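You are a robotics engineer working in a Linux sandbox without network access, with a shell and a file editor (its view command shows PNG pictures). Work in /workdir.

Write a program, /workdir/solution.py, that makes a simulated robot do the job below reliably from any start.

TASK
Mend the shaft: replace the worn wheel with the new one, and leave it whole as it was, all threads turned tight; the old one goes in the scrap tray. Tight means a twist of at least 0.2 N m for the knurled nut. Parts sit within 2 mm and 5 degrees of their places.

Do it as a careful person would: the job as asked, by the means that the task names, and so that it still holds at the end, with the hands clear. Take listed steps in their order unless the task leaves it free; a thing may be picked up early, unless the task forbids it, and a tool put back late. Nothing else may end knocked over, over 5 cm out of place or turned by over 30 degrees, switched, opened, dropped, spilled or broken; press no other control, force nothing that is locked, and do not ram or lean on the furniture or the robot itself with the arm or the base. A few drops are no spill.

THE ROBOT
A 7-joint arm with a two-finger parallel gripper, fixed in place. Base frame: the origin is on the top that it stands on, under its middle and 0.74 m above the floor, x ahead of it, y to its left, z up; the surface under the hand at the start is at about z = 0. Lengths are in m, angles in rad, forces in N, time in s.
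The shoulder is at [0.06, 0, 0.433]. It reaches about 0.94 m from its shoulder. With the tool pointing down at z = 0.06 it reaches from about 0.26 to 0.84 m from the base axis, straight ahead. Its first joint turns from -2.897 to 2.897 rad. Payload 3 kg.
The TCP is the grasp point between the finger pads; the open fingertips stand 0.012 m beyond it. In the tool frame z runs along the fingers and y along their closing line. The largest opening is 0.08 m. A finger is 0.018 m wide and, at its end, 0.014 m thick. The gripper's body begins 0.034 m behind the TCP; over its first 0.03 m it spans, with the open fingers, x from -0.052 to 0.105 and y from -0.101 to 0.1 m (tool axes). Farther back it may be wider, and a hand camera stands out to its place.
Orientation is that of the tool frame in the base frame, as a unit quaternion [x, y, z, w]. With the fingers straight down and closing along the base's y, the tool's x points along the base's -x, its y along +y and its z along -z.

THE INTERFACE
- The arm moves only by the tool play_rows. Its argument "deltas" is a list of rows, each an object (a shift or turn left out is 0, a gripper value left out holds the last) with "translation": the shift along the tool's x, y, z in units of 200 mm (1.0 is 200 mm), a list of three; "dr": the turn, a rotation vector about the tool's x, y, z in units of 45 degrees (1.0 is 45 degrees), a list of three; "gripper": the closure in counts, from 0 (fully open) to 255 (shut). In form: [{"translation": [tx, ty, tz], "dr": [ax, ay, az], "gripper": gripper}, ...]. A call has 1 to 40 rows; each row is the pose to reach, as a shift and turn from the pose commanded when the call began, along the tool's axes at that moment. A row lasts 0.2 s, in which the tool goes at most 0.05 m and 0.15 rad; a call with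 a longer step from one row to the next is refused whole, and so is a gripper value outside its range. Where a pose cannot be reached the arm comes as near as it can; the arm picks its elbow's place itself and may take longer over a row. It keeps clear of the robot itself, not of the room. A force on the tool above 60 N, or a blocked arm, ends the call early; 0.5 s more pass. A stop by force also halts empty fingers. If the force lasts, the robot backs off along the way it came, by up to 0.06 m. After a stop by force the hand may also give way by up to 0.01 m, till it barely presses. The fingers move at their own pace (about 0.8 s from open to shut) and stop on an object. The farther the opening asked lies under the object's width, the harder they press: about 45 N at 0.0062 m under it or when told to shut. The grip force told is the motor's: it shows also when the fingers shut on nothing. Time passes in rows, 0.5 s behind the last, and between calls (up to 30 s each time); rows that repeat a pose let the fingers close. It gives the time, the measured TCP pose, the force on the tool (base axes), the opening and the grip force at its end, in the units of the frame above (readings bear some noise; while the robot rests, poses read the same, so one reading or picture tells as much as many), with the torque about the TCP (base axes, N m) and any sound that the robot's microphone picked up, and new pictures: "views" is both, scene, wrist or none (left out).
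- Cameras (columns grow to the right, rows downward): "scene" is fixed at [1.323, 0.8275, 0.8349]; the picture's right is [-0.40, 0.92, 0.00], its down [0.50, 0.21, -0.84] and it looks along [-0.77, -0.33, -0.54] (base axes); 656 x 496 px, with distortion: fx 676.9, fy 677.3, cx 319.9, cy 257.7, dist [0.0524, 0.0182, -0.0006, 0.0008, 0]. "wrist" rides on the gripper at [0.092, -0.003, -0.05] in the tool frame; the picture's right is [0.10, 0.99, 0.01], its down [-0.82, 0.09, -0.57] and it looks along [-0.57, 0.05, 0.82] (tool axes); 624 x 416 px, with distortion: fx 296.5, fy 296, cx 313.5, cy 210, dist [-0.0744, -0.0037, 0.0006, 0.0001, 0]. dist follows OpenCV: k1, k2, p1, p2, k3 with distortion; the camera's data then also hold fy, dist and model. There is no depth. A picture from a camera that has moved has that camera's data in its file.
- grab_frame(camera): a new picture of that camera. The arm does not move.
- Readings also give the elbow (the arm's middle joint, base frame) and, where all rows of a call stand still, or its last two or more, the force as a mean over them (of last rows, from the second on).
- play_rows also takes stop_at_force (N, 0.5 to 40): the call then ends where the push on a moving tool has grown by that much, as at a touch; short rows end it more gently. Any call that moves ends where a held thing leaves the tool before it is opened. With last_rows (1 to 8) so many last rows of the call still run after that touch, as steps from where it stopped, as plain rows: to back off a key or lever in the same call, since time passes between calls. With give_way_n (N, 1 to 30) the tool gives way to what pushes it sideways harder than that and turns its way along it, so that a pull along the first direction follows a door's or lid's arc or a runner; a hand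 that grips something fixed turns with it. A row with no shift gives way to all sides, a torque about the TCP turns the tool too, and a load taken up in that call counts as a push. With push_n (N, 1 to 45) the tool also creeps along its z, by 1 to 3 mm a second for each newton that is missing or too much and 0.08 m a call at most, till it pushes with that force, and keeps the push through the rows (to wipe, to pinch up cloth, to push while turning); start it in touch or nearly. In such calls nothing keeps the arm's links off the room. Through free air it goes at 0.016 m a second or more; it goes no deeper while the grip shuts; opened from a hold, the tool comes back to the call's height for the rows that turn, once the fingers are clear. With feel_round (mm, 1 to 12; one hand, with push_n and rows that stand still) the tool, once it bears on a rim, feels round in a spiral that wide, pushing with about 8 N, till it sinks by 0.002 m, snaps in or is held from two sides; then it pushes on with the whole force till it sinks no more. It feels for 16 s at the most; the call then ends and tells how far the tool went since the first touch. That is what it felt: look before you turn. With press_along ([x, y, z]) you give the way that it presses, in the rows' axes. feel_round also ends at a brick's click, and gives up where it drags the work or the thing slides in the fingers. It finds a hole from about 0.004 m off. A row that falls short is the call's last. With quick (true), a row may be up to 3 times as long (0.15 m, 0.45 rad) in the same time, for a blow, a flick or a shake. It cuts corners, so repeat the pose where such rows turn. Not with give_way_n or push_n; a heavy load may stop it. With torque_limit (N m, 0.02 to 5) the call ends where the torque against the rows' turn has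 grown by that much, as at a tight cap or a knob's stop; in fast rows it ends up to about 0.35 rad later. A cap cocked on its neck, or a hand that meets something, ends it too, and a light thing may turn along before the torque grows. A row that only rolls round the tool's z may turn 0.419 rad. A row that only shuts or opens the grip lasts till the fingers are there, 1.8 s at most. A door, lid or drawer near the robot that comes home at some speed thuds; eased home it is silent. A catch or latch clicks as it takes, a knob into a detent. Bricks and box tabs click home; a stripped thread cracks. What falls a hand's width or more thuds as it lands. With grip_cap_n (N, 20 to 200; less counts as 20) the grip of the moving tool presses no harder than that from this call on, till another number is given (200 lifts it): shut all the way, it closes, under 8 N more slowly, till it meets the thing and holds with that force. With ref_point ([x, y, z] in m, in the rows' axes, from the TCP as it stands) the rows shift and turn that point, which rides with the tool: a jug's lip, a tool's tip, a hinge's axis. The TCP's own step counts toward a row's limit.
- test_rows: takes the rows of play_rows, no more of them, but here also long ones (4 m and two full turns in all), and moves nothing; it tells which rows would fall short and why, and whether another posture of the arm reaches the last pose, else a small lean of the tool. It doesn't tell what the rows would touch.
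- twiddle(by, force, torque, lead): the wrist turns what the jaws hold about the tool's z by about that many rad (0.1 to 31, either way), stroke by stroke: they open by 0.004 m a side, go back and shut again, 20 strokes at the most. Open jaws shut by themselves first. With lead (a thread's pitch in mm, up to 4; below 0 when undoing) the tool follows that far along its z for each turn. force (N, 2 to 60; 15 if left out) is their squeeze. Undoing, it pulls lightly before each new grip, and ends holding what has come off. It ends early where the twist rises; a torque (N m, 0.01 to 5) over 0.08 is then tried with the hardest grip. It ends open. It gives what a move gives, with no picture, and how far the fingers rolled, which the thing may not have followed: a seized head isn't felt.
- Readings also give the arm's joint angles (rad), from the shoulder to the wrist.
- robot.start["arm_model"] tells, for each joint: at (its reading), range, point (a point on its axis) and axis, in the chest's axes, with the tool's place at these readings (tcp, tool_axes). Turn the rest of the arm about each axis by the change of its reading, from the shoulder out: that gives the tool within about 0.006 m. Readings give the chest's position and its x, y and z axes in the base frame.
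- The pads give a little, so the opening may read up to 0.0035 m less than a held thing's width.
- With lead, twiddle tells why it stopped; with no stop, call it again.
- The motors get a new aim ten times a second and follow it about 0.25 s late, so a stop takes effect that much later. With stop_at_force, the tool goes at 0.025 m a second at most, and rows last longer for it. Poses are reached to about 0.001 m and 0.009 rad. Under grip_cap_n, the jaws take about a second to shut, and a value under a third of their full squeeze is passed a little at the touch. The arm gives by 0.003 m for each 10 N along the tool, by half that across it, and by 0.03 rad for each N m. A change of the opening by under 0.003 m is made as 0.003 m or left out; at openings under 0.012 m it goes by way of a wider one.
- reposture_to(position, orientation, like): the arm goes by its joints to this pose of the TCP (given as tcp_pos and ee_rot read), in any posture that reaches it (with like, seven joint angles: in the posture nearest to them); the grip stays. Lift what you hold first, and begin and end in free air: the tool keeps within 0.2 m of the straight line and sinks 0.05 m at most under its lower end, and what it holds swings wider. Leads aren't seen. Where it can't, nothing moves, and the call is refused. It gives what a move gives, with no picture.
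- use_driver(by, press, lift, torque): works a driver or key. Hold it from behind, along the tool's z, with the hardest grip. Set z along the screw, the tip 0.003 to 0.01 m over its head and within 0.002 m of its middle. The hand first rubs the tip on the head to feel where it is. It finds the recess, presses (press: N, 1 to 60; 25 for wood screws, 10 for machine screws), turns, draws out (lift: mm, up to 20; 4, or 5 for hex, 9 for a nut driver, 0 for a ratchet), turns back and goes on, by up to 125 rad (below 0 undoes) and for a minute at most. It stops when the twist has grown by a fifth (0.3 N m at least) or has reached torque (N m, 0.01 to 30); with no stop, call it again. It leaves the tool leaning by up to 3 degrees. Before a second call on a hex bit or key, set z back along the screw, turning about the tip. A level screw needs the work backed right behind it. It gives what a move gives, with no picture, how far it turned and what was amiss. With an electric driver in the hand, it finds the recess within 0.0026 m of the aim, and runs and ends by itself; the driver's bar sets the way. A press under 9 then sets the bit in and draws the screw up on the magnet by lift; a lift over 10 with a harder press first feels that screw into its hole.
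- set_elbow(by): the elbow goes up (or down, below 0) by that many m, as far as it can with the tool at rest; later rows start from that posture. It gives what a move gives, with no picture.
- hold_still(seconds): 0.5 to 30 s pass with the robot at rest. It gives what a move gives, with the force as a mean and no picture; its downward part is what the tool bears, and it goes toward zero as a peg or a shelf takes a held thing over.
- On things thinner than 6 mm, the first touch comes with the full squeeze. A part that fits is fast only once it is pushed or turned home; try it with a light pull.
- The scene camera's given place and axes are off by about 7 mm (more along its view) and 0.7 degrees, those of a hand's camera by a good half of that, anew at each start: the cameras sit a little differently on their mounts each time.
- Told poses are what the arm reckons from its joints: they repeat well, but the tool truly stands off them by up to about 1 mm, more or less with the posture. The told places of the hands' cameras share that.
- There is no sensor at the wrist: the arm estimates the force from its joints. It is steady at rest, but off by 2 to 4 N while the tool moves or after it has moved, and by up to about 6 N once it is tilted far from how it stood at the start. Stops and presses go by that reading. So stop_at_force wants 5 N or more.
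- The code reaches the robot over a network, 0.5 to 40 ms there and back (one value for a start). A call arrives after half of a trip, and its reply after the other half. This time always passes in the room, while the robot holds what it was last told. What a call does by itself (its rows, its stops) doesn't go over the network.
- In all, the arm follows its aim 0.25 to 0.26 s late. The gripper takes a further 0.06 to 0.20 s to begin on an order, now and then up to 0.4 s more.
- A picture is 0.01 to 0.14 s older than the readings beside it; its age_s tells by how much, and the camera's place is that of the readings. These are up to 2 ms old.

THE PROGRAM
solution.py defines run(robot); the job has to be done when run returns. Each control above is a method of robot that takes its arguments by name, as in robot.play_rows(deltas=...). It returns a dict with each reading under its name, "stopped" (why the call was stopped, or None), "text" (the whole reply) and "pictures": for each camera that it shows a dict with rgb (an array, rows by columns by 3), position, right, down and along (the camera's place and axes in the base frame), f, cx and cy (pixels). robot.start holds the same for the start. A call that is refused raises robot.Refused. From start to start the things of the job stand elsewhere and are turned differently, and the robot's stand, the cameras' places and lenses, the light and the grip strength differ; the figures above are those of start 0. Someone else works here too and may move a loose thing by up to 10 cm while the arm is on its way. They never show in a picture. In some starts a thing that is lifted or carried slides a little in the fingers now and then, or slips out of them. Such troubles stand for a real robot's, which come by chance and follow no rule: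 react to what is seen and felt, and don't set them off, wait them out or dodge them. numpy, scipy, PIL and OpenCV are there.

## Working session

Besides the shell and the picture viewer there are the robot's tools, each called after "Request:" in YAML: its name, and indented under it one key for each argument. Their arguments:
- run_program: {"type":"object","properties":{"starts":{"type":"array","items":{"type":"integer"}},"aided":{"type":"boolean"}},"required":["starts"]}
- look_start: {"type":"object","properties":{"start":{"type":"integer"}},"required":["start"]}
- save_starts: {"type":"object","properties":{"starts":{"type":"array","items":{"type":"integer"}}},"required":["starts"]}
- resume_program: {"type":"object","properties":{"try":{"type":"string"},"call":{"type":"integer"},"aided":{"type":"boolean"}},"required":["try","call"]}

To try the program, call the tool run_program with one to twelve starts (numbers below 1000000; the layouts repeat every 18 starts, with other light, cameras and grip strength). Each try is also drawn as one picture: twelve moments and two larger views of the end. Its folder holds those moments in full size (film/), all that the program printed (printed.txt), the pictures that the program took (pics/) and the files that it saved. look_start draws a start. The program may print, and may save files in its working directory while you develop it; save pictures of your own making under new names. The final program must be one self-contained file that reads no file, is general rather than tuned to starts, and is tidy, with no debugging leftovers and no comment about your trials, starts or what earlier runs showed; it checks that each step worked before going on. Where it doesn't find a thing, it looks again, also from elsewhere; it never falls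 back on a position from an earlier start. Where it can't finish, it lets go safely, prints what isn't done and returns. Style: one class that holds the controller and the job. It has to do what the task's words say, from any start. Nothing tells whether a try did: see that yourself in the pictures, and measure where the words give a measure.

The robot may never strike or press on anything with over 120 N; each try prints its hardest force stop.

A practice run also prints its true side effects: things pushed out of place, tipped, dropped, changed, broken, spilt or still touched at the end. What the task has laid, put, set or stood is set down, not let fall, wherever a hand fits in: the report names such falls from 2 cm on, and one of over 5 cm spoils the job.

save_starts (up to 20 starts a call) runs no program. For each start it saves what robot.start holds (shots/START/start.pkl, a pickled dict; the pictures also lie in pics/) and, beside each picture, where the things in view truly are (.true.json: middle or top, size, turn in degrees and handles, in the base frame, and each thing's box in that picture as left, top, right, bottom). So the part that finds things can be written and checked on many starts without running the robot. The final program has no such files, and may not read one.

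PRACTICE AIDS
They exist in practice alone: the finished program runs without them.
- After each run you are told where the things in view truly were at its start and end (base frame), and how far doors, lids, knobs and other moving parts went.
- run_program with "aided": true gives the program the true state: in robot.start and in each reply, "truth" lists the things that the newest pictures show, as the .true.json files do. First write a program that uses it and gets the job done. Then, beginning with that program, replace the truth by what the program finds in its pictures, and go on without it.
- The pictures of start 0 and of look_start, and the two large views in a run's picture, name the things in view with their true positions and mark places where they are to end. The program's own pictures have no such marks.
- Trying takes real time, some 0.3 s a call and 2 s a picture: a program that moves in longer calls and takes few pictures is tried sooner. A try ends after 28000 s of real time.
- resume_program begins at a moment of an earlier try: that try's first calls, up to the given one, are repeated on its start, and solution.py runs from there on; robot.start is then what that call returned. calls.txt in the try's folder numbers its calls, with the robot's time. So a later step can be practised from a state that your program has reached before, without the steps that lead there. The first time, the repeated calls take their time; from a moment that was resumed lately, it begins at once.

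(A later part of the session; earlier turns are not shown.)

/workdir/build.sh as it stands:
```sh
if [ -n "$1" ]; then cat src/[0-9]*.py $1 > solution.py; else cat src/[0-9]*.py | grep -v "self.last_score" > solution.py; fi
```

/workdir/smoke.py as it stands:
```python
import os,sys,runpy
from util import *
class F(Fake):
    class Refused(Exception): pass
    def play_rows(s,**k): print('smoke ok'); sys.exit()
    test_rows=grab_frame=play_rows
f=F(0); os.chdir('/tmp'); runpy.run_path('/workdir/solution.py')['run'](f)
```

```bash
cd /workdir && python3 - <<'E'
import cv2,numpy as np
d='runs/051_start90334/film/'
a,b=(cv2.resize(cv2.imread(d+f)[205:285,295:370],None,fx=8,fy=8,interpolation=cv2.INTER_CUBIC) for f in('00_0s.png','11_933s.png'))
cv2.imwrite('v/b.png',np.hstack([a,b]))
E
cat > solution.py <<'E'
def run(robot):
    robot.play_rows(deltas=[{"translation": [0, 0, -0.05 * k]} for k in range(1, 7)])
    for x in robot.grab_frame(camera="scene").get("truth", []):
        print(x["name"], x.get("centre", x.get("top")), "tilt", x.get("tilt"))
E
```

```text
(no output)
```

Request:
resume_program:
  try: "051_start90334"
  call: 391
  aided: true

```text
start 90334: the program ran to its end; ended at 935 s after 2 calls; force stops 0; side effects: none; picture: runs/053_start90334/film.png
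truly, at the start (base frame, m): belt pulley middle [0.486, 0.196, 0.034], turned 9.0 degrees; brass spacer middle [0.486, 0.196, 0.048], turned 9.0 degrees; new wheel middle [0.549, 0.303, 0.003], turned -47.0 degrees; brass spacer middle [0.486, 0.196, 0.078], turned 9.0 degrees; ball bearing middle [0.486, 0.196, 0.091], turned 9.0 degrees; end collar middle [0.486, 0.196, 0.102], turned 9.0 degrees; knurled nut middle [0.486, 0.196, 0.115], turned 9.0 degrees; worn wheel middle [0.486, 0.196, 0.063], turned 9.0 degrees; scrap tray top [0.696, 0.298, -0.002], turned 15.0 degrees; leaflet middle [0.399, 0.46, 0.134], turned 14.0 degrees
truly, at the end (base frame, m):
```

```bash
cd /workdir && sh build.sh && cmp solution.py runs/051_start90993/solution.py && echo "final file restored, identical to the tested one" && python3 smoke.py
```

```text
final file restored, identical to the tested one
smoke ok
```

View /workdir/v/b.png

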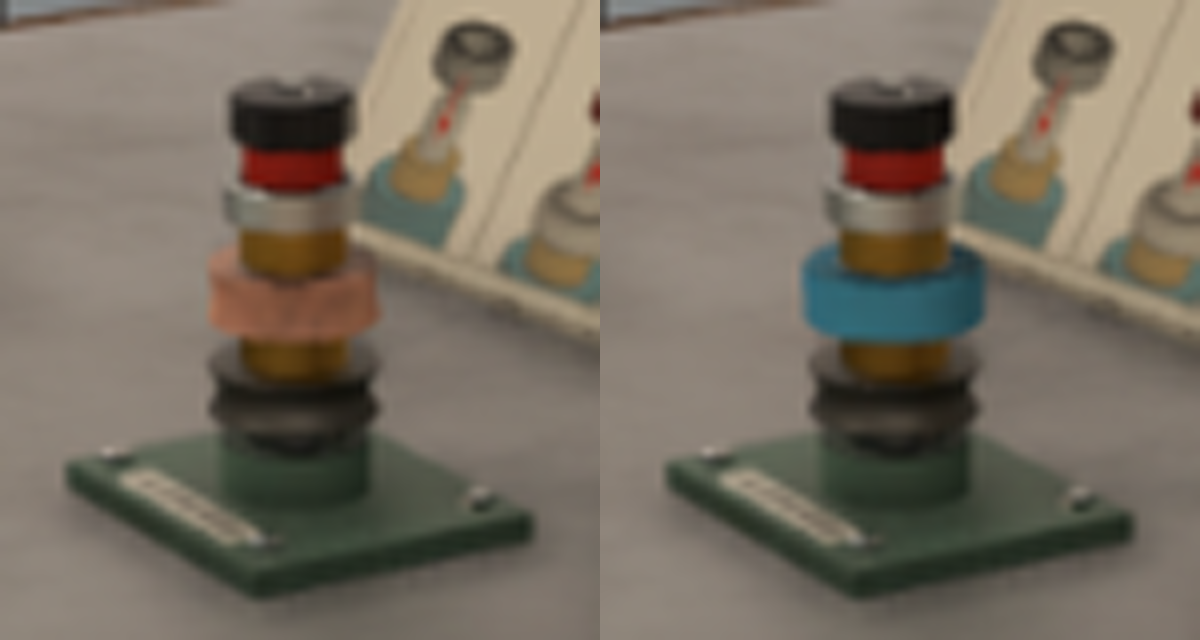

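```bash
cd /workdir && md5sum solution.py runs/045_start1000/solution.py runs/046_start1012/solution.py runs/051_start90993/solution.py && python3 smoke.py && tail -3 solution.py
```

```text
3111e20101237b63b2f13078846104b1  solution.py
3111e20101237b63b2f13078846104b1  runs/045_start1000/solution.py
3111e20101237b63b2f13078846104b1  runs/046_start1012/solution.py
3111e20101237b63b2f13078846104b1  runs/051_start90993/solution.py
smoke ok

def run(robot):
    ShaftMender(robot).mend()
```

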